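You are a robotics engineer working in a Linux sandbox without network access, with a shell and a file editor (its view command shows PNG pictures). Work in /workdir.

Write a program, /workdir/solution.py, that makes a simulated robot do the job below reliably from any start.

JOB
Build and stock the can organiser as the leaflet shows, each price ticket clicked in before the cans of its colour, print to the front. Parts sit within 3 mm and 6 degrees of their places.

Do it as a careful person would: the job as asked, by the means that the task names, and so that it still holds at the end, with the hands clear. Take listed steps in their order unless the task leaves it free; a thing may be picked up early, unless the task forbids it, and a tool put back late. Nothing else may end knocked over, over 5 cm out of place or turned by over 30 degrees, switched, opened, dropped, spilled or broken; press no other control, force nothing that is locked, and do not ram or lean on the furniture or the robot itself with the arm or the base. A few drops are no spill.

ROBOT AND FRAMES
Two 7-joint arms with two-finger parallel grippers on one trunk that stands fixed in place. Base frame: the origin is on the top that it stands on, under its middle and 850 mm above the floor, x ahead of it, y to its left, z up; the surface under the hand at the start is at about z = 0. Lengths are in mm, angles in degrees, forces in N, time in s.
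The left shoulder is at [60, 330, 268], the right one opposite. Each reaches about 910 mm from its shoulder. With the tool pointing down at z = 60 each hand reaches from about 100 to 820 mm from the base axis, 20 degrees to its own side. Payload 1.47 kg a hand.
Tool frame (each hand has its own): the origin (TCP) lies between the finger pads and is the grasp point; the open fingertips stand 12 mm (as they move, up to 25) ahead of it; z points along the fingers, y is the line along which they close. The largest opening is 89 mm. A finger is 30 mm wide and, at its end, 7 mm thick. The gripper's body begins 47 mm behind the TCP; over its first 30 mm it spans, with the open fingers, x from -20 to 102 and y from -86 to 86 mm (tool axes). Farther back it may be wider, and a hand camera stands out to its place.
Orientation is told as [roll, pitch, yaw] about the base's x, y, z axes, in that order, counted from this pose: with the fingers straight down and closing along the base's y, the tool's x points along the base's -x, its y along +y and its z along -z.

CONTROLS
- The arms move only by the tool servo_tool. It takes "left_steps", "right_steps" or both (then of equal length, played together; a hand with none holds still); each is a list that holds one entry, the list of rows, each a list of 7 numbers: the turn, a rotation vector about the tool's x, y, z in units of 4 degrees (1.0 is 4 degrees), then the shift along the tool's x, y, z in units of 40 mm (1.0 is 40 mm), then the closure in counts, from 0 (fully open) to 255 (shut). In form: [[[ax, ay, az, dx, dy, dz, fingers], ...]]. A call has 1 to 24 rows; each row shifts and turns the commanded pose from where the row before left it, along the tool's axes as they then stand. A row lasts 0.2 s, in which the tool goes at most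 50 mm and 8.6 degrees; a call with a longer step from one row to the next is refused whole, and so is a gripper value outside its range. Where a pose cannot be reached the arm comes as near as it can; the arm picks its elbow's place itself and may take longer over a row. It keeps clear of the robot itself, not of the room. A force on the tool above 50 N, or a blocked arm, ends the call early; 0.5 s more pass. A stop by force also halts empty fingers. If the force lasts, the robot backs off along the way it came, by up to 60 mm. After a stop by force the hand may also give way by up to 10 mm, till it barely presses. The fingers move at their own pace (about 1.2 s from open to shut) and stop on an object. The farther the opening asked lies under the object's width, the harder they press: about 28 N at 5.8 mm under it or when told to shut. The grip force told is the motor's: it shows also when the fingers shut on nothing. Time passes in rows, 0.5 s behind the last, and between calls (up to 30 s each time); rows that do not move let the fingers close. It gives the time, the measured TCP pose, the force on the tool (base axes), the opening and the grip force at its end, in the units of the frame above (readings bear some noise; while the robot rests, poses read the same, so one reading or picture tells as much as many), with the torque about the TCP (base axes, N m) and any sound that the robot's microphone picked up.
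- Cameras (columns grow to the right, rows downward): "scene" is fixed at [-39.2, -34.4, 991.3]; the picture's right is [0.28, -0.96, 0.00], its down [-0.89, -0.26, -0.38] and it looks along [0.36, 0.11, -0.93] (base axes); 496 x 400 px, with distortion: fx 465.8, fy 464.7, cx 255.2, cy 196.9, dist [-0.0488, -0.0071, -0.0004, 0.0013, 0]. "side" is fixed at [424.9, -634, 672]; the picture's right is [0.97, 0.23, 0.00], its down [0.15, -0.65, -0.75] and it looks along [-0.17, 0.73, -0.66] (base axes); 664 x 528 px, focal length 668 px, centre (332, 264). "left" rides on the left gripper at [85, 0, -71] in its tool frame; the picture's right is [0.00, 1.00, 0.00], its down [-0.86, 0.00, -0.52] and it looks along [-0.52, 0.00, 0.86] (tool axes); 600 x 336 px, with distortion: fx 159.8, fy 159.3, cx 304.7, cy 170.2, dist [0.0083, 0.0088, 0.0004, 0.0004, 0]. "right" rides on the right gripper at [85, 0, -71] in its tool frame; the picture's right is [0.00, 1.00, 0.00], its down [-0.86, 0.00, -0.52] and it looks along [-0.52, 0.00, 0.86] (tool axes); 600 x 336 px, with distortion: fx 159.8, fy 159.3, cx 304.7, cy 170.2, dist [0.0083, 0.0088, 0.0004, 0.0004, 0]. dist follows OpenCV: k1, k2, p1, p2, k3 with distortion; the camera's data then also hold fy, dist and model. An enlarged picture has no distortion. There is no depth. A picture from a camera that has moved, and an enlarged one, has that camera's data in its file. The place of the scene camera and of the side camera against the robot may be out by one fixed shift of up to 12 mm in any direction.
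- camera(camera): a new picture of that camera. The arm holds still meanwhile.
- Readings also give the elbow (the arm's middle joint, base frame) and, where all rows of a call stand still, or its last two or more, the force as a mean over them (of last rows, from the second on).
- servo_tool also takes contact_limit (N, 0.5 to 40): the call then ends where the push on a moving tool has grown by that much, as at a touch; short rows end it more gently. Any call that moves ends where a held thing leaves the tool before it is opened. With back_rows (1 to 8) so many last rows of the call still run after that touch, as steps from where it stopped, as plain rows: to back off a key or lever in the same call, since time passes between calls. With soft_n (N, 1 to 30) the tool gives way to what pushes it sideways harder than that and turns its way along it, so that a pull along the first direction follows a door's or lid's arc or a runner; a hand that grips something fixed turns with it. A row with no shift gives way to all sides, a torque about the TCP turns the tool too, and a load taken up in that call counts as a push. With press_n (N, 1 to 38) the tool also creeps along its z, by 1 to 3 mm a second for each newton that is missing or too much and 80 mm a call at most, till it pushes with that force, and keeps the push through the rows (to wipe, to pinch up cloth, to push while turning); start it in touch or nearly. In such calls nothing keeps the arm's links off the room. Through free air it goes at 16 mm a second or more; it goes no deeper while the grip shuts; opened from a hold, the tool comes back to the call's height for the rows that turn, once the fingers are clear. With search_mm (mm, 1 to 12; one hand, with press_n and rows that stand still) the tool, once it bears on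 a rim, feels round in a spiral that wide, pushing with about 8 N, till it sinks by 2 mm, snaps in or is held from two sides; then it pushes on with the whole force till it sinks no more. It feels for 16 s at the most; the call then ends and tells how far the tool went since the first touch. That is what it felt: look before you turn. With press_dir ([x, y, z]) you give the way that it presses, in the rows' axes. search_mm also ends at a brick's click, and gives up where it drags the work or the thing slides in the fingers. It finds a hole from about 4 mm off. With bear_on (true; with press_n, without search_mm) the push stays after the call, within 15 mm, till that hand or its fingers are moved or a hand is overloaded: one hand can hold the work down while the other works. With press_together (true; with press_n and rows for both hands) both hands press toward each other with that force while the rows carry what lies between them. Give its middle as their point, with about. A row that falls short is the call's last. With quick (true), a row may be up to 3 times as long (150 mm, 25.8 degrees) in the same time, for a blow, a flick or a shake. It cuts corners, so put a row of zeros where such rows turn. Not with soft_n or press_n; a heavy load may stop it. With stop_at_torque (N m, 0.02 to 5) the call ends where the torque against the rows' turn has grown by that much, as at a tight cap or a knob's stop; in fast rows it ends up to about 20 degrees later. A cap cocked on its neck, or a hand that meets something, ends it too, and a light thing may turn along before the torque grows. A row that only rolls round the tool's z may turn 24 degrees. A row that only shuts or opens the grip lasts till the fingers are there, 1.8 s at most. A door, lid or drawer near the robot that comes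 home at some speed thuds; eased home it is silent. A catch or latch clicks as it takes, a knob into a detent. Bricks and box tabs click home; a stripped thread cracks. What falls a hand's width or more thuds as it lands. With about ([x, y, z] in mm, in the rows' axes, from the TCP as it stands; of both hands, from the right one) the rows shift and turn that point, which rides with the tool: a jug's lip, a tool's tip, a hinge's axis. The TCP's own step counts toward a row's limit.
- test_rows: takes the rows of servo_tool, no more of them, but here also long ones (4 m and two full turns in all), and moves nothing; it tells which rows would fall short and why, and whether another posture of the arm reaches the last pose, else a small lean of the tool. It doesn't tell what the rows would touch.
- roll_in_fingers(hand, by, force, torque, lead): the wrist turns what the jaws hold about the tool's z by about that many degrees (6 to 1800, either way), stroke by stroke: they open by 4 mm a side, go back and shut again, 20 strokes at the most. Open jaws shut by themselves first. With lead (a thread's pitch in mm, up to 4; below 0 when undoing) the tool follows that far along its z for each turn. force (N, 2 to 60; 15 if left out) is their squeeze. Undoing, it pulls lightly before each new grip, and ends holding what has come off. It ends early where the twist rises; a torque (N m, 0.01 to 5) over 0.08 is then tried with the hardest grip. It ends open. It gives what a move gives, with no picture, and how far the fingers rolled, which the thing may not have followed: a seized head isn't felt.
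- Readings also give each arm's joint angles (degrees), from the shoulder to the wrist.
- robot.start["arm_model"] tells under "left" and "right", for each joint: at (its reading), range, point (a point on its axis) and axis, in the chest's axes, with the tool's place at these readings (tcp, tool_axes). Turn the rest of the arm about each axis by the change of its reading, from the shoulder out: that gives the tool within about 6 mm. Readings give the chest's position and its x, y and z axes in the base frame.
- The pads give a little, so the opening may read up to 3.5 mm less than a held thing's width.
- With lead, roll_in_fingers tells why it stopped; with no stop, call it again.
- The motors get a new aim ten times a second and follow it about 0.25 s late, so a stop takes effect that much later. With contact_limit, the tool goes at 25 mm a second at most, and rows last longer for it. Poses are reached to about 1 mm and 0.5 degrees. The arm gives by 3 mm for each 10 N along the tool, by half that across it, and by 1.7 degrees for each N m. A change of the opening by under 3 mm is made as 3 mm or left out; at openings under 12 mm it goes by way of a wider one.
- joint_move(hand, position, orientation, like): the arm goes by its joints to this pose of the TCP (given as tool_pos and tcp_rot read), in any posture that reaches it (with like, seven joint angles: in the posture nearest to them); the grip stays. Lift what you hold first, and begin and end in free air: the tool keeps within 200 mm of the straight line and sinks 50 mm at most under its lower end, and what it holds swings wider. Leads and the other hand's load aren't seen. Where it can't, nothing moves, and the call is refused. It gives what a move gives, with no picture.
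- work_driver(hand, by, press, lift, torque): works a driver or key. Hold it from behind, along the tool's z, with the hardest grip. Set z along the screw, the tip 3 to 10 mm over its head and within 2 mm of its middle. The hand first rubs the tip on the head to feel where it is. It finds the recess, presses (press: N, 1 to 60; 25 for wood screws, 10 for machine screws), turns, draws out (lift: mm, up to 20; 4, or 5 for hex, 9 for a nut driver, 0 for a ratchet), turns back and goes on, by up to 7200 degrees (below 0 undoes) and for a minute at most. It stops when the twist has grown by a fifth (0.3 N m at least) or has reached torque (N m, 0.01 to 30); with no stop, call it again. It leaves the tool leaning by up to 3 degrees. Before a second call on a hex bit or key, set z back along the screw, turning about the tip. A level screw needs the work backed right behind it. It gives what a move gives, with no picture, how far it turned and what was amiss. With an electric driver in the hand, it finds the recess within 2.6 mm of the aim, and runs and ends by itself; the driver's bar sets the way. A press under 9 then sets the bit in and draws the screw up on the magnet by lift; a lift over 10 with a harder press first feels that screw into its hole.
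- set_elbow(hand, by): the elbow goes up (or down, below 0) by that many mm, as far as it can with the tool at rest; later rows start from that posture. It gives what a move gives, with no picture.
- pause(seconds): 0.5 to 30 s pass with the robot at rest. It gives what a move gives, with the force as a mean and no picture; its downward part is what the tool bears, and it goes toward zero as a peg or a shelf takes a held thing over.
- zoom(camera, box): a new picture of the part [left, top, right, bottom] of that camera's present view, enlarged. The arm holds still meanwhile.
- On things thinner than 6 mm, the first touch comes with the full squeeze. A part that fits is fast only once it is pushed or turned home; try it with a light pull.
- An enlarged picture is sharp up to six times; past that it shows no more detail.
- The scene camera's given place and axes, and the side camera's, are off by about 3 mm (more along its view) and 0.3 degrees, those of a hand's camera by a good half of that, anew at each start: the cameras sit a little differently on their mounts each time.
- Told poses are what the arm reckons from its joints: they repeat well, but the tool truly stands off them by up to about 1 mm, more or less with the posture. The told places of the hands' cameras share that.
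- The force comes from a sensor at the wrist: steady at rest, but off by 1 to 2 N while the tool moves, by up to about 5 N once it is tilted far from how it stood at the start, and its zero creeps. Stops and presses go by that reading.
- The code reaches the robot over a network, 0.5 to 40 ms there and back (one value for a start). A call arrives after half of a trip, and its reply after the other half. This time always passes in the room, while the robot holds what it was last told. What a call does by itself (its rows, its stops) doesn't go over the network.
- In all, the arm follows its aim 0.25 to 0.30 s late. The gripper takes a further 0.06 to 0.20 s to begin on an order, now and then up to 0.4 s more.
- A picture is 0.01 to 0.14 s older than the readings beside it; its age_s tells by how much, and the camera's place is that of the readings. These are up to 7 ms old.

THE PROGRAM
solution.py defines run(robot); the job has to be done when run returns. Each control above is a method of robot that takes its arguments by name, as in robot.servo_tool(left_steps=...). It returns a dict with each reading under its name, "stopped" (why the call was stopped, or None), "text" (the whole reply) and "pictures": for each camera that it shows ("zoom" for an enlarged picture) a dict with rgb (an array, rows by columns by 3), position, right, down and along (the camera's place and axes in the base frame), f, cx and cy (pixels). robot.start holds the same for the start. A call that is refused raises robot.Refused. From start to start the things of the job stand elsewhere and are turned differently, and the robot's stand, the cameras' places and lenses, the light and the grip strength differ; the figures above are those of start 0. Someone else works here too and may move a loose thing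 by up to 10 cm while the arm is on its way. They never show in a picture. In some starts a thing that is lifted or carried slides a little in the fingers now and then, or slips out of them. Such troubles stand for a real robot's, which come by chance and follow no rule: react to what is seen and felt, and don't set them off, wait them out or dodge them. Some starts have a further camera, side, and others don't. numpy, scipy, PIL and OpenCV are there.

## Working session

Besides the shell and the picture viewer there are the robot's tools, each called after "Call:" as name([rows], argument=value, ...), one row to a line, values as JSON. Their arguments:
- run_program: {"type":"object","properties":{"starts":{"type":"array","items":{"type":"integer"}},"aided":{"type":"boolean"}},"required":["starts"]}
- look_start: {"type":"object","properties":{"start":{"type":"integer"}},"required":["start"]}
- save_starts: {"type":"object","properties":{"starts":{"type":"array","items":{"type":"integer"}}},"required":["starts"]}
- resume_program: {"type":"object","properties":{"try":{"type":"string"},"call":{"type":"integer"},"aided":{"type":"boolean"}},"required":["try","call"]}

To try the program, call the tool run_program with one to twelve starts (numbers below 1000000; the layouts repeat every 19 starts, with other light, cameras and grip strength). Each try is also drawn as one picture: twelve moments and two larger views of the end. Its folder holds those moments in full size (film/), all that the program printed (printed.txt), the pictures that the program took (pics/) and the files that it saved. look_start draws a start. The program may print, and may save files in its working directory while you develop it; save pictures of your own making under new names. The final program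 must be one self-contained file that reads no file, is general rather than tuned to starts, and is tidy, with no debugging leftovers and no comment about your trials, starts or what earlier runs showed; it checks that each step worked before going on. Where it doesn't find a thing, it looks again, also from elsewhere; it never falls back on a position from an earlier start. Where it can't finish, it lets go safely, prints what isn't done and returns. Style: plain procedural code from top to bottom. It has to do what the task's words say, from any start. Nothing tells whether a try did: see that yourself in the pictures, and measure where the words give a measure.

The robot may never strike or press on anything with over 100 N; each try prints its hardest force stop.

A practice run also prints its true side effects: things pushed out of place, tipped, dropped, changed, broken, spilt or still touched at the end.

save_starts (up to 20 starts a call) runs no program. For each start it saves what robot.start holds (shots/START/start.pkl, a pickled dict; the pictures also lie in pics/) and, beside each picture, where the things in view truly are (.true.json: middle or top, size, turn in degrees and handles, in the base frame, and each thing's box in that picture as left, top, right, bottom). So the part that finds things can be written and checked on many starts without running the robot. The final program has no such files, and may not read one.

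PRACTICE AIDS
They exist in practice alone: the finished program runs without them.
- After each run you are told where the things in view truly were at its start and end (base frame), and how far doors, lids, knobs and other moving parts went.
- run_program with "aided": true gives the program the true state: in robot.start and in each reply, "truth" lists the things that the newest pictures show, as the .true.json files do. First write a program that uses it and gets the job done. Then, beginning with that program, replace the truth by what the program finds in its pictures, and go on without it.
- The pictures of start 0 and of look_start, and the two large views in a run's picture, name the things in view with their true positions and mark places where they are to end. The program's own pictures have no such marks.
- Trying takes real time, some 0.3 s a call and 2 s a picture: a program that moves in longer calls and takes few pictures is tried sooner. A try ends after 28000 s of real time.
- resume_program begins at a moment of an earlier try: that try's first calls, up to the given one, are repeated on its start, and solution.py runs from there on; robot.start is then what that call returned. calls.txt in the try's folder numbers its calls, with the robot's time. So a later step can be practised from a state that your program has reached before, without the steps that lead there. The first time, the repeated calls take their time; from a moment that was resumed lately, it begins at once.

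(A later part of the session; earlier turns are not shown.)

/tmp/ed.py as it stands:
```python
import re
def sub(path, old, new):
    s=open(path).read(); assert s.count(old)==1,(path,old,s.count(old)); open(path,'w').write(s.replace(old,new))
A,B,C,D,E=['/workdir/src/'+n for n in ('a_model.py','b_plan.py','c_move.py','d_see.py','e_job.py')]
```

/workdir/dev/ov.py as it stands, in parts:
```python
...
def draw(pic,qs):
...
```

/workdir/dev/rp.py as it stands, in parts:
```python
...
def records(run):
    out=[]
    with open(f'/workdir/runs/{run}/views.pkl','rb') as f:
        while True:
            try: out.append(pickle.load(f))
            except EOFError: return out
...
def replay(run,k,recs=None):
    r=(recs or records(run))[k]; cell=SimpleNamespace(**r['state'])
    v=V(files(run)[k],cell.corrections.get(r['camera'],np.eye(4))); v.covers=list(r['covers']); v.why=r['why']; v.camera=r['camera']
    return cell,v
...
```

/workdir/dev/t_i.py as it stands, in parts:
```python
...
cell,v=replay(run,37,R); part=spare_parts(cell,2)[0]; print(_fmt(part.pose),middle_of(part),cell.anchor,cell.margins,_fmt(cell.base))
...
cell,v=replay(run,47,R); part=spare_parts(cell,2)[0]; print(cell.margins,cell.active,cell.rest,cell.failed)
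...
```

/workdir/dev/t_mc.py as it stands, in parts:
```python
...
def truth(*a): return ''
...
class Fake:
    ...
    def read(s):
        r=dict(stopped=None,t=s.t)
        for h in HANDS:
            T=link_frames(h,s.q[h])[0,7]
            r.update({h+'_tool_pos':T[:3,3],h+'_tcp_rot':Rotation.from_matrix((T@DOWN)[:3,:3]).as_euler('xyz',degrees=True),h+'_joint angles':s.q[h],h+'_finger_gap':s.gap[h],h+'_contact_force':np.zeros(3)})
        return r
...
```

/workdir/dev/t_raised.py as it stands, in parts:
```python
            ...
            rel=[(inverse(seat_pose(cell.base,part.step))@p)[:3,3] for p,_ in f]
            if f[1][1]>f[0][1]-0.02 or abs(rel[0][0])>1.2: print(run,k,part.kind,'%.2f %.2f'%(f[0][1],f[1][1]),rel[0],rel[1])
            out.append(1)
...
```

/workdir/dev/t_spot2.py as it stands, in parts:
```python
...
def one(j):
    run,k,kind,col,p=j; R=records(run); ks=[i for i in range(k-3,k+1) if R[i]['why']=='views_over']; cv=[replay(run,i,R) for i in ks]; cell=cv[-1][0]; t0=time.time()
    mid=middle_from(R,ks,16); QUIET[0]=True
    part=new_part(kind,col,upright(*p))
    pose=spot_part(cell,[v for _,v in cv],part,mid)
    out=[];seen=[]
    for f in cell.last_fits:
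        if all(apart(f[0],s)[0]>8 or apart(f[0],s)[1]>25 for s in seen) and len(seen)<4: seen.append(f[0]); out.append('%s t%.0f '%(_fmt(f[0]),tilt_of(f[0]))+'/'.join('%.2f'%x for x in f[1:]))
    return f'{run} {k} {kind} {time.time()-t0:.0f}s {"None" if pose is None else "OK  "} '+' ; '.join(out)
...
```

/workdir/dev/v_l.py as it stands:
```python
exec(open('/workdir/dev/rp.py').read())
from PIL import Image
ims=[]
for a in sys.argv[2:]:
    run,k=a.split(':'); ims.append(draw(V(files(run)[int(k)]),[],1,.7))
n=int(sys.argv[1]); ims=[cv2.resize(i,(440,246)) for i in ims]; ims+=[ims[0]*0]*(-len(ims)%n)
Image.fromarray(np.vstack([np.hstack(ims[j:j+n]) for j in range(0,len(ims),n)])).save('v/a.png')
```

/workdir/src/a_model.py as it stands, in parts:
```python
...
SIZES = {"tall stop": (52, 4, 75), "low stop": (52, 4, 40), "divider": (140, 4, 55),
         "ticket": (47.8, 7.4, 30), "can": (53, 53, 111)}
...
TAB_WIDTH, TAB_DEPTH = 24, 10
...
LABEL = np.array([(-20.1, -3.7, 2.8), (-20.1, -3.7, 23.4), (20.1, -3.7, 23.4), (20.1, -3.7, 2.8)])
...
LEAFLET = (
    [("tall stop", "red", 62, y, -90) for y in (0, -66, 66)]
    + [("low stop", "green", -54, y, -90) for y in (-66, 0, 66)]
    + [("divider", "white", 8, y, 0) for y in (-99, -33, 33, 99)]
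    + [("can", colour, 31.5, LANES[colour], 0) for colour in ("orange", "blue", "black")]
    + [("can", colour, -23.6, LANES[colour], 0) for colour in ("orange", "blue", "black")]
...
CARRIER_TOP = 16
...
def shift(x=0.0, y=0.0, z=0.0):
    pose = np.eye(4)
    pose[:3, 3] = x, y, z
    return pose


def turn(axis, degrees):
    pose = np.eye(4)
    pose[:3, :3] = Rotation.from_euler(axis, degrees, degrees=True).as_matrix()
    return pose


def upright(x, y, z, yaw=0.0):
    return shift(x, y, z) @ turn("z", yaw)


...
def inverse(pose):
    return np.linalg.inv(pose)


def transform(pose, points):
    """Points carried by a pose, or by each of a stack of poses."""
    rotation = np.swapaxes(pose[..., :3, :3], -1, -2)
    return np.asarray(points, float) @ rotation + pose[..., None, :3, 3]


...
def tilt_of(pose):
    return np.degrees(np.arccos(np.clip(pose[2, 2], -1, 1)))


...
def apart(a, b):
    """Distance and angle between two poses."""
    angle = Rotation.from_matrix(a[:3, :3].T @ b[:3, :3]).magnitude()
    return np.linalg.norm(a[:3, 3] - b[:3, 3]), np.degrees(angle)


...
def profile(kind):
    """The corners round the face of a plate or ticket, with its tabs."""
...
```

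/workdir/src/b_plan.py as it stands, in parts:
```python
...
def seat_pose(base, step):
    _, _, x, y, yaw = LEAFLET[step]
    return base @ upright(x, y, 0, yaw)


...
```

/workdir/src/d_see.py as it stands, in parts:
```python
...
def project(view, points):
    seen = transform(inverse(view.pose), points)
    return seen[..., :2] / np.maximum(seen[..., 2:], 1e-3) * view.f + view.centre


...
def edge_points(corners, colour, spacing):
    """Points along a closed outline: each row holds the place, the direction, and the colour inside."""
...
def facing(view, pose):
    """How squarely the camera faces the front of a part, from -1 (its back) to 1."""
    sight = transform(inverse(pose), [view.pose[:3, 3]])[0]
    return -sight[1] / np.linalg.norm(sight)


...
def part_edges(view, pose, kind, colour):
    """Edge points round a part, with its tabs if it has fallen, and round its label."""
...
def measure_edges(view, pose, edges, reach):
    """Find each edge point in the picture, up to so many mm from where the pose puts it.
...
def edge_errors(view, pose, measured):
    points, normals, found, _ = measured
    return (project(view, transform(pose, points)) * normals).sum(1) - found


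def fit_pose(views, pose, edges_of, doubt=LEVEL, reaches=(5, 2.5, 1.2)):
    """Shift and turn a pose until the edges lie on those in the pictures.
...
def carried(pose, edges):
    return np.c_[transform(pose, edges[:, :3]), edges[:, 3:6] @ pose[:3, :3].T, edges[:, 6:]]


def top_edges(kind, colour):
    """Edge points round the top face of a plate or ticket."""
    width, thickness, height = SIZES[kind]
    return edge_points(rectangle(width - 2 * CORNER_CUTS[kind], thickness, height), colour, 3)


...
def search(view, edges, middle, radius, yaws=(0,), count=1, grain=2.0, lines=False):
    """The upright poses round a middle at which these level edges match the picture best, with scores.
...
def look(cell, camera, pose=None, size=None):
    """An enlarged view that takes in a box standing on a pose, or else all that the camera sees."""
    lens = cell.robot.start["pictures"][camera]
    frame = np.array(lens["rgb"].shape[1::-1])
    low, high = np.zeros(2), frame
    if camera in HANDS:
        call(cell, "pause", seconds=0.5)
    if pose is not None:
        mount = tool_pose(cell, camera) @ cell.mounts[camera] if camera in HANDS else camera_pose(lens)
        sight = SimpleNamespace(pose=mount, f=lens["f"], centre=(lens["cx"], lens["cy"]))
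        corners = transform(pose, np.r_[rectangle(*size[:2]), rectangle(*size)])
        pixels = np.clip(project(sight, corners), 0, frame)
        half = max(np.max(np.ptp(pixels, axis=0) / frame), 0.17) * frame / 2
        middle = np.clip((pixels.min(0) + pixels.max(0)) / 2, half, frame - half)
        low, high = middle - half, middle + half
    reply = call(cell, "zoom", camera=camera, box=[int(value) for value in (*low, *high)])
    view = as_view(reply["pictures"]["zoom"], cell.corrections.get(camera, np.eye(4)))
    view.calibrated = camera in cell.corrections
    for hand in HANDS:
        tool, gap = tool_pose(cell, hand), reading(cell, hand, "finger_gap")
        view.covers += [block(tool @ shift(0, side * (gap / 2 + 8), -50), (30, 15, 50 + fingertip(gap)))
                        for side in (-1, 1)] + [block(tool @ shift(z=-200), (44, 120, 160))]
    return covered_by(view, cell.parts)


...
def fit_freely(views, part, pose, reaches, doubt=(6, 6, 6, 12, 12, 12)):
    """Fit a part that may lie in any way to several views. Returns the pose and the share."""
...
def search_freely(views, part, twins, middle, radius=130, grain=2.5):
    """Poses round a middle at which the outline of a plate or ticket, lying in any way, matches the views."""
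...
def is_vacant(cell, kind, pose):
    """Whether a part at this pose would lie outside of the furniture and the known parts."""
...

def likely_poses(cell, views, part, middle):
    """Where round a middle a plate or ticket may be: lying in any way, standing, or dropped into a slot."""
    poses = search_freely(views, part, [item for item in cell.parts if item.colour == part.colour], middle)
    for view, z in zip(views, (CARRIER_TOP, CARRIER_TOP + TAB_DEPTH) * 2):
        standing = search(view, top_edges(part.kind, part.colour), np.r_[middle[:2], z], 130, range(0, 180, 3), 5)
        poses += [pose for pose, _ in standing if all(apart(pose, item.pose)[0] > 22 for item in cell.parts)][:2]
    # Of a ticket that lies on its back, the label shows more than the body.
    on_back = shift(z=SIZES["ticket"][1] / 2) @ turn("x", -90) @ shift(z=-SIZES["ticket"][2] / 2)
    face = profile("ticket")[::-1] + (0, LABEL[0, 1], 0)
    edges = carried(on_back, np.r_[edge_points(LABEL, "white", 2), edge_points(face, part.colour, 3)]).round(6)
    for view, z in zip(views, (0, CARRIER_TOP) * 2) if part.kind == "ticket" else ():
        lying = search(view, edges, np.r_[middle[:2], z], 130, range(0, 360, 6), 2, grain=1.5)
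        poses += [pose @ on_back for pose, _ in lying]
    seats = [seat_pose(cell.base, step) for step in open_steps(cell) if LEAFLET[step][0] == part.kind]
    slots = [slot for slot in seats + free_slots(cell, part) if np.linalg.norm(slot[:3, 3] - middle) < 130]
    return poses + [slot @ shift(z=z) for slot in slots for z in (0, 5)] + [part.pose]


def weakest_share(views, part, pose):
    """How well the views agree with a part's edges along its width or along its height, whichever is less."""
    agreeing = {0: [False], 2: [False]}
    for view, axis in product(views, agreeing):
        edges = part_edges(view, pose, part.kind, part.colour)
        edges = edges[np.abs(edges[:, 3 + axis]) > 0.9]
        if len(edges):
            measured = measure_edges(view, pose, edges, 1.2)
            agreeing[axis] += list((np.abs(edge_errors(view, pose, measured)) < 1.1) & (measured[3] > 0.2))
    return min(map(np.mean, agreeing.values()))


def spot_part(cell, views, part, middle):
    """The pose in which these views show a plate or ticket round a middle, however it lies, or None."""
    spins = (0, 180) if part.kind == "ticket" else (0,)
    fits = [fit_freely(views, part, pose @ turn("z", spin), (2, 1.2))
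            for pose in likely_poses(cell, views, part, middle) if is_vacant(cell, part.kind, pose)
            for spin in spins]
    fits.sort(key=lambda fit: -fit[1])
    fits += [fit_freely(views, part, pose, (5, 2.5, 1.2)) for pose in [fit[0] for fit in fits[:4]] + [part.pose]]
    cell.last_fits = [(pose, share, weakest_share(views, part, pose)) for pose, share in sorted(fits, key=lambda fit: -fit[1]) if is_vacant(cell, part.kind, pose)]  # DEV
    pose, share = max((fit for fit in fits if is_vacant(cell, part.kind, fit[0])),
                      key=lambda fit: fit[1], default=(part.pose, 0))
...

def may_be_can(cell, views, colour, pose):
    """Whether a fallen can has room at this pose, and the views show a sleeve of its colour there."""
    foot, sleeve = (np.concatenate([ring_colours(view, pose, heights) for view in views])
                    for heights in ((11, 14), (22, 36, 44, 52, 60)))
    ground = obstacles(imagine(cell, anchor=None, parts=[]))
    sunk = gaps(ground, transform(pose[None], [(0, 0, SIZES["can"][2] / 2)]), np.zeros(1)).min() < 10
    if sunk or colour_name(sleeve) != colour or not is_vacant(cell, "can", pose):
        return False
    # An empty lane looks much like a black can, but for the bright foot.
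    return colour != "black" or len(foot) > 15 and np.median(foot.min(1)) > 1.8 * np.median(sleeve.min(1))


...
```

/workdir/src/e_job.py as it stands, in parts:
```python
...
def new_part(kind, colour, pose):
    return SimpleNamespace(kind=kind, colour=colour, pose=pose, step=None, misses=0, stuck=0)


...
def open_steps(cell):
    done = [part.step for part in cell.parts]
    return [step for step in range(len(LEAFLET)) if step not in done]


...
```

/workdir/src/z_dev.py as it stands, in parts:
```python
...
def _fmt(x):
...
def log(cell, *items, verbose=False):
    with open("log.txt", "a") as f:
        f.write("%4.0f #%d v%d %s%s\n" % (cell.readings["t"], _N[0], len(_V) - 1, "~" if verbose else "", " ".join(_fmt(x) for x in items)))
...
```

```bash
cd /workdir && cat > /tmp/t1.py <<'EOF'
from dev.rp import *
from dev.rp import _fmt
from PIL import Image
run='042_start380'; R=records(run); cv=[replay(run,k,R) for k in range(84,88)]; cell=cv[-1][0]; views=[v for _,v in cv]
part=new_part('ticket','black',shift())
seat=seat_pose(cell.base,18); tiles=[]
for z in (0,3,5,8,10):
    for spin in (0,180):
        p,s=fit_freely(views,part,seat@upright(0,0,z,spin),(2,1.2))
        print(z,spin,_fmt(inverse(seat)@p),tilt_of(p).round(),'%.2f %.2f'%(s,weakest_share(views,part,p)),is_vacant(cell,'ticket',p),[ '%.2f/%d'%(fit_freely([v],part,p,(1.2,),(.1,)*6)[1],len(measure_edges(v,p,part_edges(v,p,'ticket','black'),1.2)[0])) for v in views])
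        if z==5 and spin==0: keep=p
for v in views:
    im=draw(v,[(transform(keep,measure_edges(v,keep,part_edges(v,keep,'ticket','black'),1.2)[0]),(255,0,0))],4,.5)
    u,w=(project(v,keep[None,:3,3])[0]*4).astype(int); im=np.pad(im,((300,300),(300,300),(0,0)))
    tiles.append(im[w+100:w+500,u+100:u+500])
run='042_start382'; R=records(run); cv=[replay(run,k,R) for k in range(91,95)]; cell=cv[-1][0]; views=[v for _,v in cv]
keep,s=fit_freely(views,part,upright(357.8,16.3,20.3,84.8),(2,1.2)); print(s,[len(measure_edges(v,keep,part_edges(v,keep,'ticket','black'),1.2)[0]) for v in views])
for v in views:
    im=draw(v,[(transform(keep,measure_edges(v,keep,part_edges(v,keep,'ticket','black'),1.2)[0]),(255,0,0))],4,.5)
    u,w=(project(v,keep[None,:3,3])[0]*4).astype(int); im=np.pad(im,((300,300),(300,300),(0,0)))
    tiles.append(im[w+100:w+500,u+100:u+500])
Image.fromarray(np.vstack([np.hstack(tiles[:4]),np.hstack(tiles[4:])])).save('v/a.png')
EOF
python3 - < /tmp/t1.py
```

```text
0 0 <-0.2 -0.2 0.1|-0.3> 2.0 0.40 0.37 True ['0.37/86', '0.58/38', '0.29/48', '0.40/48']
0 180 <-0.8 0.8 -1.4|178.9> 2.0 0.27 0.23 True ['0.00/48', '0.38/63', '0.29/86', '0.31/86']
3 0 <0.2 -0.8 3.5|-0.2> 1.0 0.33 0.36 True ['0.44/86', '0.05/39', '0.15/48', '0.50/48']
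3 180 <-0.5 1.3 0.5|179.3> 6.0 0.27 0.26 True ['0.00/48', '0.11/66', '0.34/86', '0.50/86']
5 0 <0.2 -0.8 3.5|-0.2> 1.0 0.32 0.36 True ['0.44/86', '0.05/39', '0.15/48', '0.50/48']
5 180 <-0.7 1.1 0.2|179.3> 7.0 0.27 0.22 True ['0.00/48', '0.09/66', '0.35/86', '0.51/86']
8 0 <0.2 -0.8 3.5|-0.2> 1.0 0.33 0.36 True ['0.44/86', '0.08/39', '0.15/48', '0.50/48']
8 180 <-0.9 1.3 0.7|179.0> 7.0 0.27 0.23 True ['0.00/48', '0.09/66', '0.30/86', '0.51/86']
10 0 <0.2 -0.8 3.5|-0.2> 1.0 0.33 0.36 True ['0.44/86', '0.08/39', '0.15/48', '0.50/48']
10 180 <-2.8 -7.2 11.1|179.2> 17.0 0.25 0.30 True ['0.21/48', '0.02/48', '0.38/48', '0.38/48']
0.41818181818181815 [0, 48, 48, 13]
```

View /workdir/v/a.png

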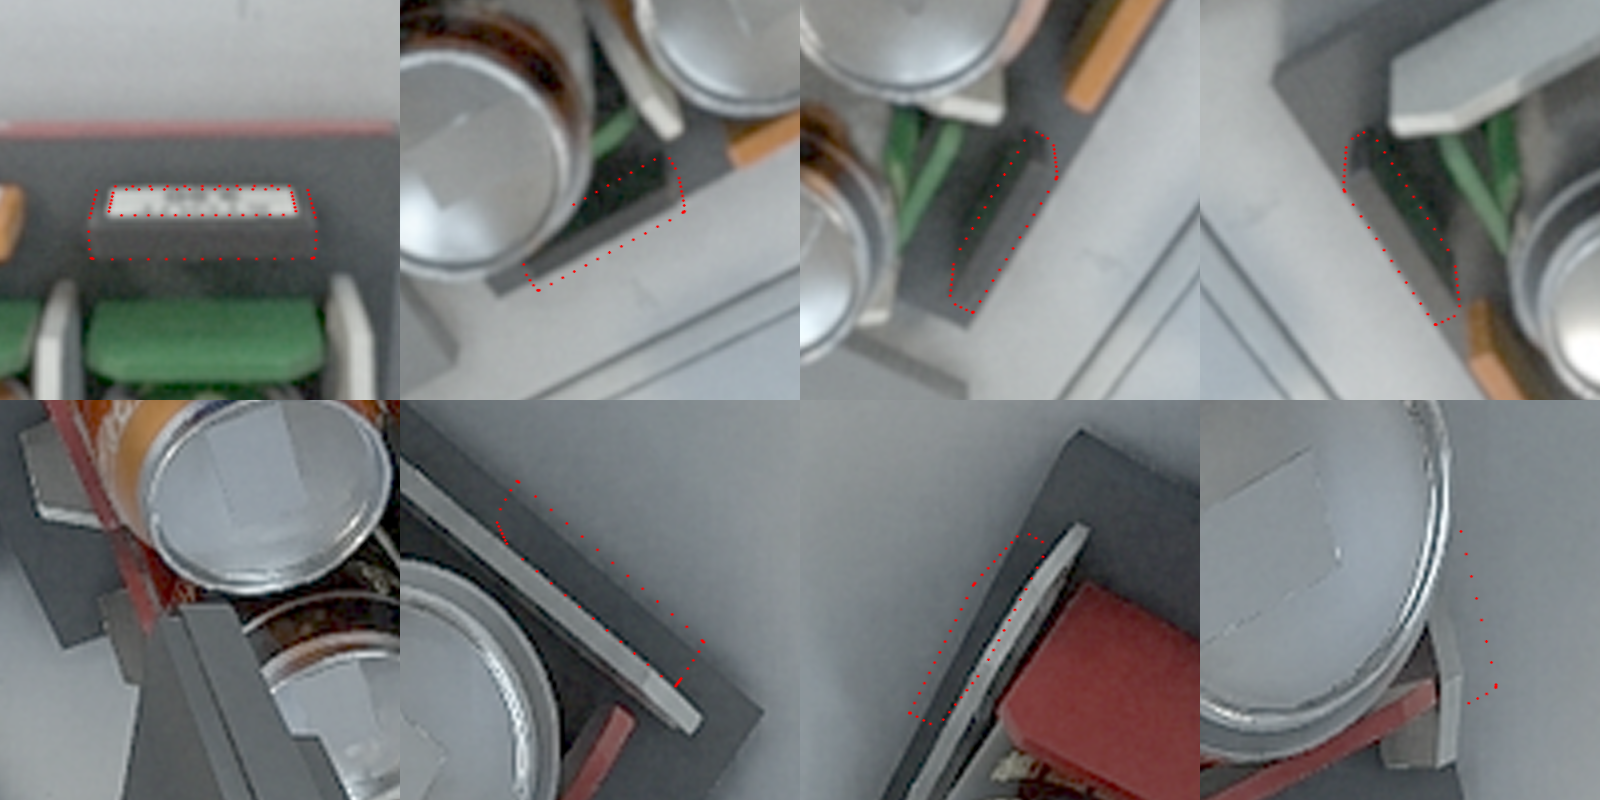

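```bash
cd /workdir && cat > /tmp/t1.py <<'EOF'
from dev.rp import *
from dev.rp import _fmt
from PIL import Image
tiles=[]
run='042_start382'; R=records(run); cv=[replay(run,k,R) for k in range(91,95)]; cell=cv[-1][0]; views=[v for _,v in cv]
part=new_part('ticket','black',upright(199.7,-206.6,16,-90))
spot_part(cell,views,part,np.array([250,-30,16]))
fs=[f for f in cell.last_fits if f[0][0,3]>340][:1]+cell.last_fits[:1]
for keep,s,w in fs:
  print(_fmt(keep),s,w)
  for v in views:
    m=measure_edges(v,keep,part_edges(v,keep,'ticket','black'),1.2); ok=(np.abs(edge_errors(v,keep,m))<1.1)&(m[3]>.2)
    im=draw(v,[(transform(keep,m[0][~ok]),(255,0,0)),(transform(keep,m[0][ok]),(0,255,0))],4,.5)
    u,w=(project(v,keep[None,:3,3])[0]*4).astype(int); im=np.pad(im,((300,300),(300,300),(0,0)))
    tiles.append(im[w+100:w+500,u+100:u+500])
Image.fromarray(np.vstack([np.hstack(tiles[:4]),np.hstack(tiles[-4:])])).save('v/a.png')
EOF
python3 - < /tmp/t1.py | cut -c1-200; grep -h -A12 " 18 ticket black" runs/04[2]*/log.txt runs/038*/log.txt | grep "seen" | cut -c1-90 | awk 'NR%2==0' | head -20
```

```text
spotted ticket black <290.0 -57.6 7.4|-19.6> 0.78 tilt 64.8  (0.78 0.77 0.77 0.69 0.64 0.53 0.53 0.49 0.47 0.44 0.41 0.40 0.39 0.37 0.35 0.34 0.33 0.32 0.31 0.30 0.29 0.29 0.28 0.28 0.28 0.28 0.28 0.2
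<362.4 87.1 11.0|85.5> 0.7704918032786885 0.5789473684210527
<290.0 -57.6 7.4|-19.6> 0.7760416666666666 0.868020304568528
 914 #600 v93   seen <190.9 -205.4 16.0|-88.7> 0.95 (2.2 0.76) 0.34 
 668 #485 v82   seen <199.7 -206.6 16.0|-90.2> 0.95 (1.3 0.51) 0.25 
 695 #516 v87   seen <247.5 315.0 18.0|-87.8> 0.90 (0.34 2.9) 2.9 
 638 #487 v87   seen <249.0 326.9 18.0|-88.0> 0.70 (0.11 0.10) 0.04 
 683 #509 v86   seen <153.8 153.2 18.0|-83.8> 0.71 (0.33 0.10) 0.10 
 639 #474 v81   seen <232.1 165.1 18.0|-87.2> 0.77 (0.45 0.54) 0.52 
 662 #493 v92   seen <265.3 323.0 18.0|-88.0> 0.81 (0.12 0.44) 0.41 
 726 #488 v76   seen <189.8 222.4 18.0|-92.8> 0.76 (0.13 0.45) 0.45 
 656 #483 v83   seen <233.9 277.5 18.0|-92.1> 0.65 (1.5 0.95) 0.95 
 628 #452 v78   seen <250.5 177.3 18.0|-93.1> 0.84 (0.11 0.44) 0.37 
 668 #475 v76   seen <191.0 120.1 18.0|-93.8> 0.84 (0.64 0.58) 0.53 
 690 #500 v84   seen <324.7 146.9 18.0|175.3> 0.77 (0.12 0.36) 0.32 
 739 #540 v93   seen <246.6 315.6 18.0|-87.9> 0.81 (0.30 0.06) 0.06 
 622 #461 v84   seen <243.2 327.4 18.0|-88.4> 0.74 (0.06 0.16) 0.15 
 716 #501 v84   seen <154.3 153.4 18.0|-83.7> 0.77 (0.04 0.45) 0.45 
 591 #443 v81   seen <254.5 331.5 18.0|-94.3> 0.66 (0.07 0.19) 0.14 
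 630 #464 v82   seen <243.0 323.2 18.0|-87.5> 0.64 (0.04 0.25) 0.03 
 885 #577 v90   seen <188.6 221.7 18.0|-93.1> 0.60 (0.43 0.05) 0.04 
 680 #502 v89   seen <239.9 278.1 18.0|-92.1> 0.57 (0.24 0.38) 0.07 
 702 #489 v81   seen <315.6 107.4 18.0|166.9> 0.87 (0.46 0.58) 0.58 Traceback (most recent call last):
  File "<stdin>", line 16, in <module>
    return _nx.concatenate(arrs, 1, dtype=dtype, casting=casting)
           ~~~~~~~~~~~~~~~^^^^^^^^^^^^^^^^^^^^^^^^^^^^^^^^^^^^^^^
ValueError: all the input array dimensions except for the concatenation axis must match exactly, but along dimension 0, the array at index 0 has size 400 and the array at index 3 has size 0
```

View /workdir/v/a.png

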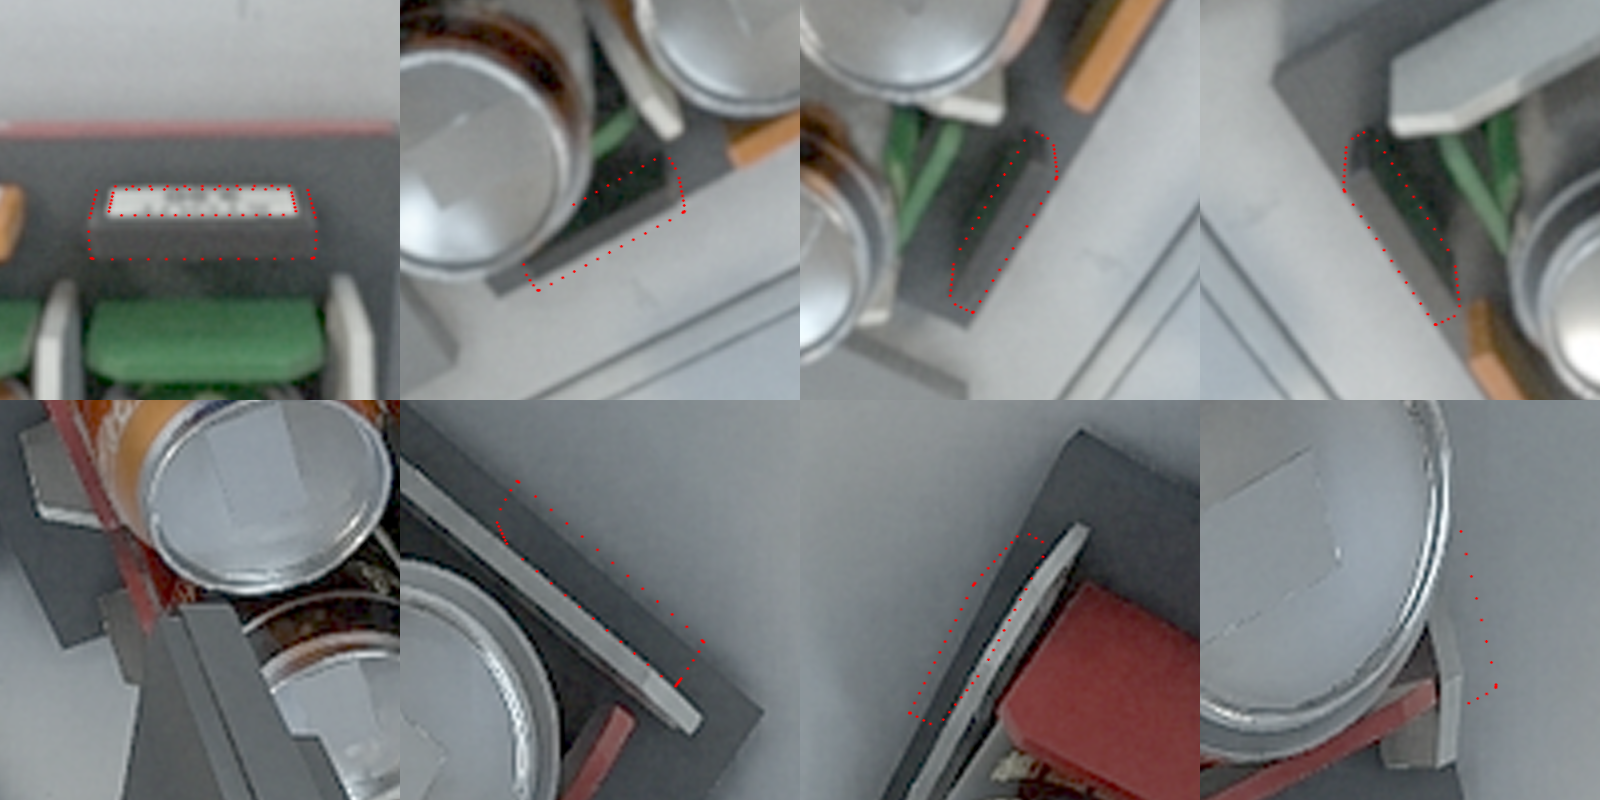

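```bash
cd /workdir && cat > /tmp/e1.py <<'EOF'
exec(open('/tmp/ed.py').read())
s=open(D).read()
a=s.index('def likely_poses'); b=s.index('def may_be_can')
new='''def likely_poses(cell, views, part, middle):
    """Where round a middle a plate or ticket may lie or stand."""
    poses = search_freely(views, part, [item for item in cell.parts if item.colour == part.colour], middle)
    for view, z in zip(views, (CARRIER_TOP, CARRIER_TOP + TAB_DEPTH) * 2):
        standing = search(view, top_edges(part.kind, part.colour), np.r_[middle[:2], z], 130, range(0, 180, 3), 5)
        poses += [pose for pose, _ in standing if all(apart(pose, item.pose)[0] > 22 for item in cell.parts)][:2]
    # Of a ticket that lies on its back, the label shows more than the body.
    on_back = shift(z=SIZES["ticket"][1] / 2) @ turn("x", -90) @ shift(z=-SIZES["ticket"][2] / 2)
    face = profile("ticket")[::-1] + (0, LABEL[0, 1], 0)
    edges = carried(on_back, np.r_[edge_points(LABEL, "white", 2), edge_points(face, part.colour, 3)]).round(6)
    for view, z in zip(views, (0, CARRIER_TOP) * 2) if part.kind == "ticket" else ():
        lying = search(view, edges, np.r_[middle[:2], z], 130, range(0, 360, 6), 2, grain=1.5)
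        poses += [pose @ on_back for pose, _ in lying]
    return poses + [part.pose]


def support(views, part, pose):
    """How well the views bear a pose out: by the edges along the part's width or height, whichever do less."""
    # A few edge points may agree by chance.
    agreeing = {0: [False] * 12, 2: [False] * 12}
    for view, axis in product(views, agreeing):
        edges = part_edges(view, pose, part.kind, part.colour)
        edges = edges[np.abs(edges[:, 3 + axis]) > 0.9]
        if len(edges):
            measured = measure_edges(view, pose, edges, 1.2)
            agreeing[axis] += list((np.abs(edge_errors(view, pose, measured)) < 1.1) & (measured[3] > 0.2))
    return min(map(np.mean, agreeing.values()))


def spot_label(views, slot):
    """The pose of a ticket whose label these views show over a slot, or None."""
    views = [view for view in views if facing(view, slot) > 0.15]
    if not views:
        return None
    edges = edge_points(LABEL, "white", 2)
    pose, share = fit_pose(views, slot @ shift(z=4), lambda *_: edges, (0.5, 0.5, 4, 1, 1, 1), (3, 1.2))
    log(None, "label", pose, share) if 0 else None  # DEV
    return pose if share > 0.7 else None


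def spot_part(cell, views, part, middle):
    """The pose in which these views show a plate or ticket round a middle, however it lies, or None."""
    # A ticket that has dropped into its seat may be as dark as the base.
    for step in open_steps(cell):
        if LEAFLET[step][:2] == ("ticket", part.colour):
            pose = spot_label(views, seat_pose(cell.base, step))
            if pose is not None:
                log(cell, "spotted in its seat", pose)  # DEV
                cell.last_fits = [(pose, 1, 1)]  # DEV
                return pose
    spins = (0, 180) if part.kind == "ticket" else (0,)
    fits = [fit_freely(views, part, pose @ turn("z", spin), (2, 1.2))
            for pose in likely_poses(cell, views, part, middle) if is_vacant(cell, part.kind, pose)
            for spin in spins]
    fits.sort(key=lambda fit: -fit[1])
    fits += [fit_freely(views, part, pose, (5, 2.5, 1.2)) for pose in [fit[0] for fit in fits[:4]] + [part.pose]]
    fits = [(pose, share, support(views, part, pose)) for pose, share in fits if is_vacant(cell, part.kind, pose)]
    pose, *scores = max(fits, key=lambda fit: fit[1] + fit[2], default=(part.pose, 0))
    cell.last_fits = sorted(fits, key=lambda fit: -fit[1] - fit[2])  # DEV
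    log(cell, "spotted", part.kind, part.colour, pose, scores, "tilt", np.degrees(np.arccos(pose[2, 2])), truth(cell, part, pose), [fit[1:] for fit in cell.last_fits[:8]])  # DEV
    return pose if min(scores) > 0.48 else None


'''
open(D,'w').write(s[:a]+new.replace('    log(None, "label", pose, share) if 0 else None  # DEV\n','')+s[b:])
EOF
python3 /tmp/e1.py
export OMP_NUM_THREADS=1 OPENBLAS_NUM_THREADS=1; time python3 -m dev.t_spot2 '038*' '039*' '04[012]*'
cat > /tmp/t1.py <<'EOF'
from dev.rp import *
from dev.rp import _fmt
# label shares at occupied and empty ticket seats, in wide views
yes,no=[],[]
for run in sorted(glob.glob('runs/042_*')):
    run=run[5:]; R=records(run)
    for k,r in enumerate(R):
        if r['why']!='views_over' or r['state']['base'] is None or len(r['state']['corrections'])<2: continue
        cell,v=replay(run,k,R)
        for step in (16,17,18):
            slot=seat_pose(cell.base,step)
            if facing(v,slot)>0.15:
                e=edge_points(LABEL,'white',2)
                p,s=fit_pose([v],slot@shift(z=4),lambda *_:e,(0.5,0.5,4,1,1,1),(3,1.2))
                (no if step in open_steps(cell) else yes).append((round(float(s),2),round(float(facing(v,slot)),2),round(float(p[2,3]-18),1),run[-3:],k))
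print(sorted(yes)); print(sorted(no)[-10:],len(no))
EOF
python3 - < /tmp/t1.py
```

```text
038_start307 64 tall stop 7s OK   <393.5 188.3 17.8|91.8> t0 0.89/0.80 ; <393.5 188.1 17.7|-88.2> t0 0.89/0.80 ; <393.5 188.4 91.6|-88.3> t180 0.57/0.50 ; <392.4 237.5 67.4|52.9> t90 0.55/0.51
038_start313 39 low stop 6s None <324.1 199.4 30.6|86.4> t9 0.38/0.21 ; <211.4 118.9 25.6|87.0> t1 0.26/0.15 ; <219.3 193.7 22.2|71.2> t5 0.18/0.12 ; <171.0 103.5 16.0|83.0> t85 0.21/0.00
038_start313 43 low stop 5s OK   <251.3 415.6 18.1|4.2> t90 0.92/0.87 ; <251.2 415.7 18.1|-175.8> t92 0.93/0.84 ; <264.4 443.5 17.7|125.8> t91 0.32/0.31 ; <235.2 418.7 27.1|-46.4> t83 0.33/0.29
038_start314 60 tall stop 6s OK   <382.3 271.5 17.2|87.6> t1 0.87/0.78 ; <382.3 271.5 17.3|-92.4> t1 0.86/0.79 ; <381.8 273.3 90.6|-92.5> t178 0.58/0.52 ; <381.5 272.8 92.3|87.4> t179 0.54/0.47
039_start311 28 tall stop 6s OK   <241.7 388.7 18.6|179.5> t91 0.94/0.88 ; <249.8 389.5 13.3|23.0> t77 0.37/0.27 ; <259.0 458.5 46.1|31.4> t103 0.30/0.28 ; <257.9 390.1 44.7|-16.2> t96 0.37/0.15
039_start311 34 tall stop 6s OK   <274.0 166.1 21.3|131.7> t90 0.95/0.87 ; <274.0 166.1 21.3|-48.3> t90 0.95/0.87 ; <272.9 167.7 26.4|134.6> t92 0.39/0.30 ; <218.6 134.4 15.5|92.4> t4 0.30/0.20
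041_start106 28 tall stop 7s OK   <247.5 264.2 24.1|91.3> t67 0.92/0.85 ; <307.1 258.1 49.9|-88.3> t114 0.66/0.59 ; <293.7 268.3 69.0|175.4> t151 0.29/0.22 ; <293.4 270.9 65.4|-9.9> t149 0.31/0.19
041_start108 24 tall stop 7s OK   <273.6 341.4 16.6|-73.5> t93 0.87/0.88 ; <273.6 341.4 16.5|107.3> t94 0.89/0.84 ; <336.2 359.1 12.0|107.6> t86 0.65/0.62 ; <274.3 341.5 14.4|-68.8> t83 0.26/0.27
041_start108 32 tall stop 7s OK   <246.2 307.1 28.9|-172.6> t111 0.93/0.88 ; <246.2 307.1 28.9|7.4> t111 0.93/0.88 ; <236.4 302.9 9.4|-5.6> t95 0.26/0.23 ; <248.9 326.8 70.5|5.1> t167 0.24/0.24
041_start109 39 low stop 6s OK   <280.2 101.4 18.9|89.5> t1 0.96/0.80 ; <280.3 101.5 18.9|-90.5> t1 0.94/0.80 ; <280.8 102.0 53.8|-90.5> t178 0.61/0.55 ; <280.9 101.5 54.1|89.1> t177 0.61/0.53
041_start109 46 low stop 6s OK   <262.9 106.3 21.8|-118.6> t91 0.95/0.88 ; <262.9 106.3 21.8|61.3> t91 0.94/0.88 ; <232.0 105.4 21.0|121.8> t87 0.33/0.37 ; <248.6 135.7 33.9|25.0> t89 0.23/0.19
041_start109 73 tall stop 6s OK   <409.1 42.3 22.0|-89.4> t90 0.89/0.83 ; <409.1 42.3 22.0|90.6> t91 0.87/0.83 ; <409.2 43.5 16.7|-91.1> t94 0.56/0.54 ; <472.5 54.5 5.4|-111.2> t78 0.30/0.23
041_start113 44 low stop 6s OK   <170.3 269.5 18.2|-118.4> t111 0.91/0.88 ; <166.4 289.4 16.6|-34.9> t99 0.51/0.60 ; <142.1 270.5 6.4|-64.8> t70 0.37/0.46 ; <153.7 295.2 9.3|7.8> t86 0.35/0.33
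041_start123 66 tall stop 6s OK   <394.6 62.6 2.9|90.1> t90 0.83/0.85 ; <394.6 62.6 3.0|-89.9> t90 0.82/0.86 ; <456.8 80.2 14.3|101.0> t94 0.22/0.13 ; <253.7 104.1 25.6|84.4> t5 0.13/0.09
042_start380 87 ticket 0s OK   <206.0 122.3 20.2|-89.5> t0 1.00/1.00
042_start381 78 ticket 13s OK   <186.0 -140.4 20.0|89.8> t82 0.78/0.86 ; <187.1 -140.7 20.2|-90.0> t91 0.77/0.83 ; <197.1 -155.7 24.1|167.7> t76 0.33/0.30 ; <207.1 -140.2 18.3|89.4> t9 0.30/0.31
042_start382 86 ticket 13s OK   <289.9 -58.1 7.5|-19.7> t65 0.76/0.75 ; <289.7 -58.3 6.1|160.1> t63 0.66/0.64 ; <247.7 29.5 10.0|86.3> t92 0.43/0.42 ; <355.6 -10.6 20.5|84.6> t3 0.45/0.39
042_start382 90 ticket 13s None <172.2 -226.2 -4.3|-90.0> t78 0.44/0.30 ; <172.6 -273.1 0.1|-89.9> t93 0.42/0.30 ; <172.3 -227.7 -4.3|87.5> t81 0.34/0.36 ; <173.7 -271.7 -0.5|94.9> t82 0.35/0.32
042_start382 94 ticket 13s OK   <290.0 -57.6 7.4|-19.6> t65 0.77/0.81 ; <289.8 -57.8 6.7|160.5> t63 0.70/0.63 ; <357.8 16.3 20.3|84.8> t7 0.69/0.55 ; <357.8 16.3 20.3|-95.2> t7 0.69/0.55
042_start386 49 divider 8s OK   <445.2 489.3 18.6|-178.8> t91 0.90/0.91 ; <445.1 489.4 18.7|1.3> t87 0.74/0.85 ; <440.7 504.2 51.7|178.8> t172 0.19/0.17 ; <413.4 488.4 57.0|-167.1> t90 0.16/0.14
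042_start386 55 divider 8s OK   <509.6 188.1 1.6|-74.7> t86 0.79/0.78 ; <509.7 189.4 15.7|-74.2> t87 0.40/0.37 ; <489.0 265.0 -3.8|-75.5> t85 0.25/0.13 ; <439.5 192.4 7.2|66.3> t93 0.18/0.16
[(0.85, 0.23, 1.8, '380', 84), (0.9, 0.24, 1.0, '380', 84), (0.93, 0.19, 0.9, '381', 75)]
[(0.0, 0.15, 5.1, '381', 75), (0.0, 0.17, 5.2, '381', 75), (0.93, 0.25, 2.2, '380', 84)] 3
real	1m19.719s
user	2m25.858s
sys	0m9.088s
```

```bash
cd /workdir && awk '$1>=735' runs/042_start381/log.txt | cut -c1-200 | grep -v "~  grip" | head -70
```

```text
 735 #484 v72 17 ticket orange left lean 10 cost 12.6  None
 740 #488 v73   seen None 0.25 False False 
 740 #488 v73 LOST ticket orange <193.6 -130.2 16.0|-89.6> None ()
 751 #495 v74   carrier (2.7 0.76) 0.62
 766 #507 v78 spotted ticket orange <186.0 -140.4 20.0|89.8> 0.78 tilt 82.2  (0.78 0.77 0.77 0.77 0.76 0.76 0.75 0.75 0.74 0.73 0.73 0.72 0.33 0.32 0.30 0.29 0.28 0.28 0.27 0.27 0.27 0.25 0.24 0.24 0.
 766 #507 v78 17 ticket orange left lean (fallen 7.8 1 40.0 7.3 40) cost 42.6  None
 790 #515 v79   seen <185.9 -140.7 19.9|89.9> 0.81 (0.38 0.13) 82.3 
 794 #517 v79   reached 0.92 (-0.60 0.70 1.1)
 801 #523 v80   in hand (1.6 1.5) 0.41 was  now  82.2 82.6 (0.41 0.28 0.37 0.18 0.31 0.16 0.24 0.14 0.12 0.16 -0.10 0.09 0.14)
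 801 #523 v80 NO DELIVERY None
 801 #523 v80   hand-over options 68 (10.0 11.3 11.8)
 801 #523 v80   meeting 0.55 <405.5 40.5 376.3|1.3> (10.5 -24.2 7.9 110.8 32.6 79.4 16.0) (20.5 -25.8 -4.7 127.0 57.8 68.9 84.9)
 820 #533 v80   taker (-0.70 0.30 -0.03) 
 825 #537 v80 HANDED OVER True
 831 #541 v81   in hand (1.9 9.8) 0.58 was  now  57.9 67.7 (0.58 0.47 0.39 0.46 0.18 0.19 0.20 0.12 0.25 0.46 0.21 0.43 0.21)
 831 #541 v81 NO DELIVERY <191.5 -132.7 16.0|-88.8>
 834 #543 v82   in hand (0.91 0.48) 0.56 was  now  67.7 68.1 (0.56 0.46 0.47 0.20 0.48 0.17 0.19 0.50 0.21 0.52 0.31 0.15 0.28)
 840 #545 v82   load 
 844 #547 v82   down -1.6 0 (-0.10 -0.30 1.3) ()
 844 #547 v82 ~  let go (-0.10 -0.30 1.3)
 847 #549 v82 17 ticket orange right lean 0 cost 11.7  None
 851 #553 v83   seen <189.9 -133.2 16.0|-88.4> 0.56 (1.7 0.58) 0.42 
 851 #553 v83 PRINT FLIPPED
 851 #553 v83 17 ticket orange right lean 10 cost 15.7  None
 854 #556 v84   seen <190.1 -133.3 16.0|91.6> 1.0 (0.22 0.33) 0.09 
 854 #556 v84 PRINT FLIPPED
 854 #556 v84 17 ticket orange right lean 0 cost 12.0  None
 857 #559 v85   seen <190.3 -133.4 16.0|-88.4> 0.56 (0.21 0.31) 0.39 
 857 #559 v85 PRINT FLIPPED
 857 #559 v85 17 ticket orange right lean 10 cost 15.8  None
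 861 #562 v86   seen <190.2 -133.3 16.0|91.6> 1.0 (0.15 0.23) 0.16 
 861 #562 v86 PRINT FLIPPED
 861 #562 v86 17 ticket orange right lean 0 cost 12.0  None
 863 #565 v87   seen <190.1 -133.0 16.0|-88.4> 0.56 (0.28 0.29) 0.45 
 863 #565 v87 PRINT FLIPPED
 863 #565 v87 17 ticket orange right lean 10 cost 15.6  None
 867 #568 v88   seen <190.1 -133.4 16.0|91.6> 1.0 (0.38 0.34) 0.11 
 867 #568 v88 PRINT FLIPPED
 867 #568 v88 17 ticket orange right lean 0 cost 12.1  None
 870 #571 v89   seen <190.0 -133.3 16.0|-88.5> 0.57 (0.14 0.39) 0.49 
 870 #571 v89 PRINT FLIPPED
 870 #571 v89 17 ticket orange right lean 10 cost 15.7  None
 873 #574 v90   seen <190.0 -133.3 16.0|91.6> 1.0 (0.12 0.37) 0.12 
 877 #576 v90 ~  reached 0.55 (0.60 0.40 0.50)
 887 #582 v91 ~  base <266.5 47.7 18.0|-4.2> moved (0.52 0.02) 0.72
 887 #582 v91   load 
 892 #584 v91   down 1.4 0 (0.20 -0.30 1.3) ()
 893 #585 v91    pressed {'press_n': 14} (181.4 54.7 61.7) (-0.10 -3.0 11.7) ()
 895 #586 v91    pressed {'press_n': 22} (181.2 54.5 60.8) (-2.1 -9.4 21.2) (snap)
 896 #587 v91 ~  let go (-1.7 -8.3 19.2)
 900 #591 v92   seen <186.8 53.6 18.0|-94.3> 1.0 (0.04 0.22) 0.19 
 900 #591 v92   check <-0.0 0.0 0.0|-0.1> 0.06 -0.10
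 900 #591 v92 18 ticket black left lean 0 cost 17.5  None
 914 #600 v93   seen <190.9 -205.4 16.0|-88.7> 0.95 (2.2 0.76) 0.34 
 919 #602 v93 ~  reached 0.30 (-0.40 0.20 0.20)
 930 #609 v94 ~  base <266.3 48.0 18.0|-4.1> moved (0.34 0.08) 0.85
 930 #609 v94   load 
 934 #611 v94   down 0.50 0 (0.60 1.0 -1.8) (snap)
 934 #611 v94 ~  let go (0.60 1.0 -1.8)
 938 #615 v95   seen <191.3 119.5 18.0|-93.9> 0.80 (0.07 0.67) 0.65 
 938 #615 v95   check <-0.0 0.1 0.0|0.2> 0.11 -0.27
 941 #618 v96 inspect 0.74 (False False False 1.7 0.20 0.50 0.60 1.1 0.85)
 947 #621 v97 inspect 0.72 (0.24 -0.26 -0.51 1.3 1.2 1.6 1.5 0.81 0.81)
 954 #623 v97 end 1063.8
```

```bash
cd /workdir && awk '$1>=600 && $1<=736' runs/042_start381/log.txt | cut -c1-200 | grep -v "~  grip" | head -70; python3 dev/v_l.py 4 042_start381:69 042_start381:70 042_start381:71 042_start381:72 042_start381:73 042_start381:74 042_start381:83 042_start381:84
```

```text
 603 #427 v71   seen <182.0 -12.4 18.0|-94.4> 1.0 (0.38 0.40) 0.34 
 603 #427 v71   check <-0.4 0.1 0.0|-0.2> 0.36 -0.08
 603 #427 v71 17 ticket orange left lean -10 cost 16.3  <193.6 -130.2 16.0|-89.6>
 620 #436 v72   seen <192.7 -274.5 16.0|-89.6> 1.0 (1.2 0.76) 0.66 
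 624 #438 v72 ~  reached 0.65 (-0.70 0.20 0.30)
 630 #442 v72   load 
 634 #444 v72   down 9.9 0 (-0.10 0.60 1.2) ()
 636 #446 v72   caught False (7.5 0.20 0.70) (-0.40 0.50 0.30)
 655 #448 v72    pressed {'press_n': 12, 'search_mm': 4} (191.1 -130.8 58.5) (-0.20 -0.90 10.5) ()
 660 #452 v72   caught False (7.4 -0.90 0.50) (-2.3 1.1 0.90)
 666 #456 v72   down 9.6 5 (-0.60 0.10 0.80) ()
 668 #458 v72   caught False (6.6 -0.40 0.10) (-0.40 0.40 0.10)
 687 #460 v72    pressed {'press_n': 12, 'search_mm': 4} (192.7 -137.8 67.2) (1.3 1.9 7.8) ()
 691 #464 v72   caught False (6.8 -0.40 0.00) (-0.60 0.30 0.10)
 697 #468 v72   down 8.4 -5 (-0.80 0.60 0.90) ()
 700 #470 v72   caught False (7.0 -0.30 -0.20) (-0.80 0.10 0.20)
 719 #472 v72    pressed {'press_n': 12, 'search_mm': 4} (187.2 -121.6 64.7) (-1.4 -3.8 8.6) ()
 724 #476 v72   caught False (7.7 -0.40 0.60) (-0.70 -0.20 0.20)
 730 #480 v72   down 5.8 10 (-0.80 0.70 1.1) ()
 731 #481 v72    pressed {'press_n': 10} (192.5 -140.5 64.5) (-0.80 5.5 11.3) ()
 732 #482 v72 ~  let go (-1.5 4.5 9.7)
 735 #484 v72 17 ticket orange left lean 10 cost 12.6  None
```

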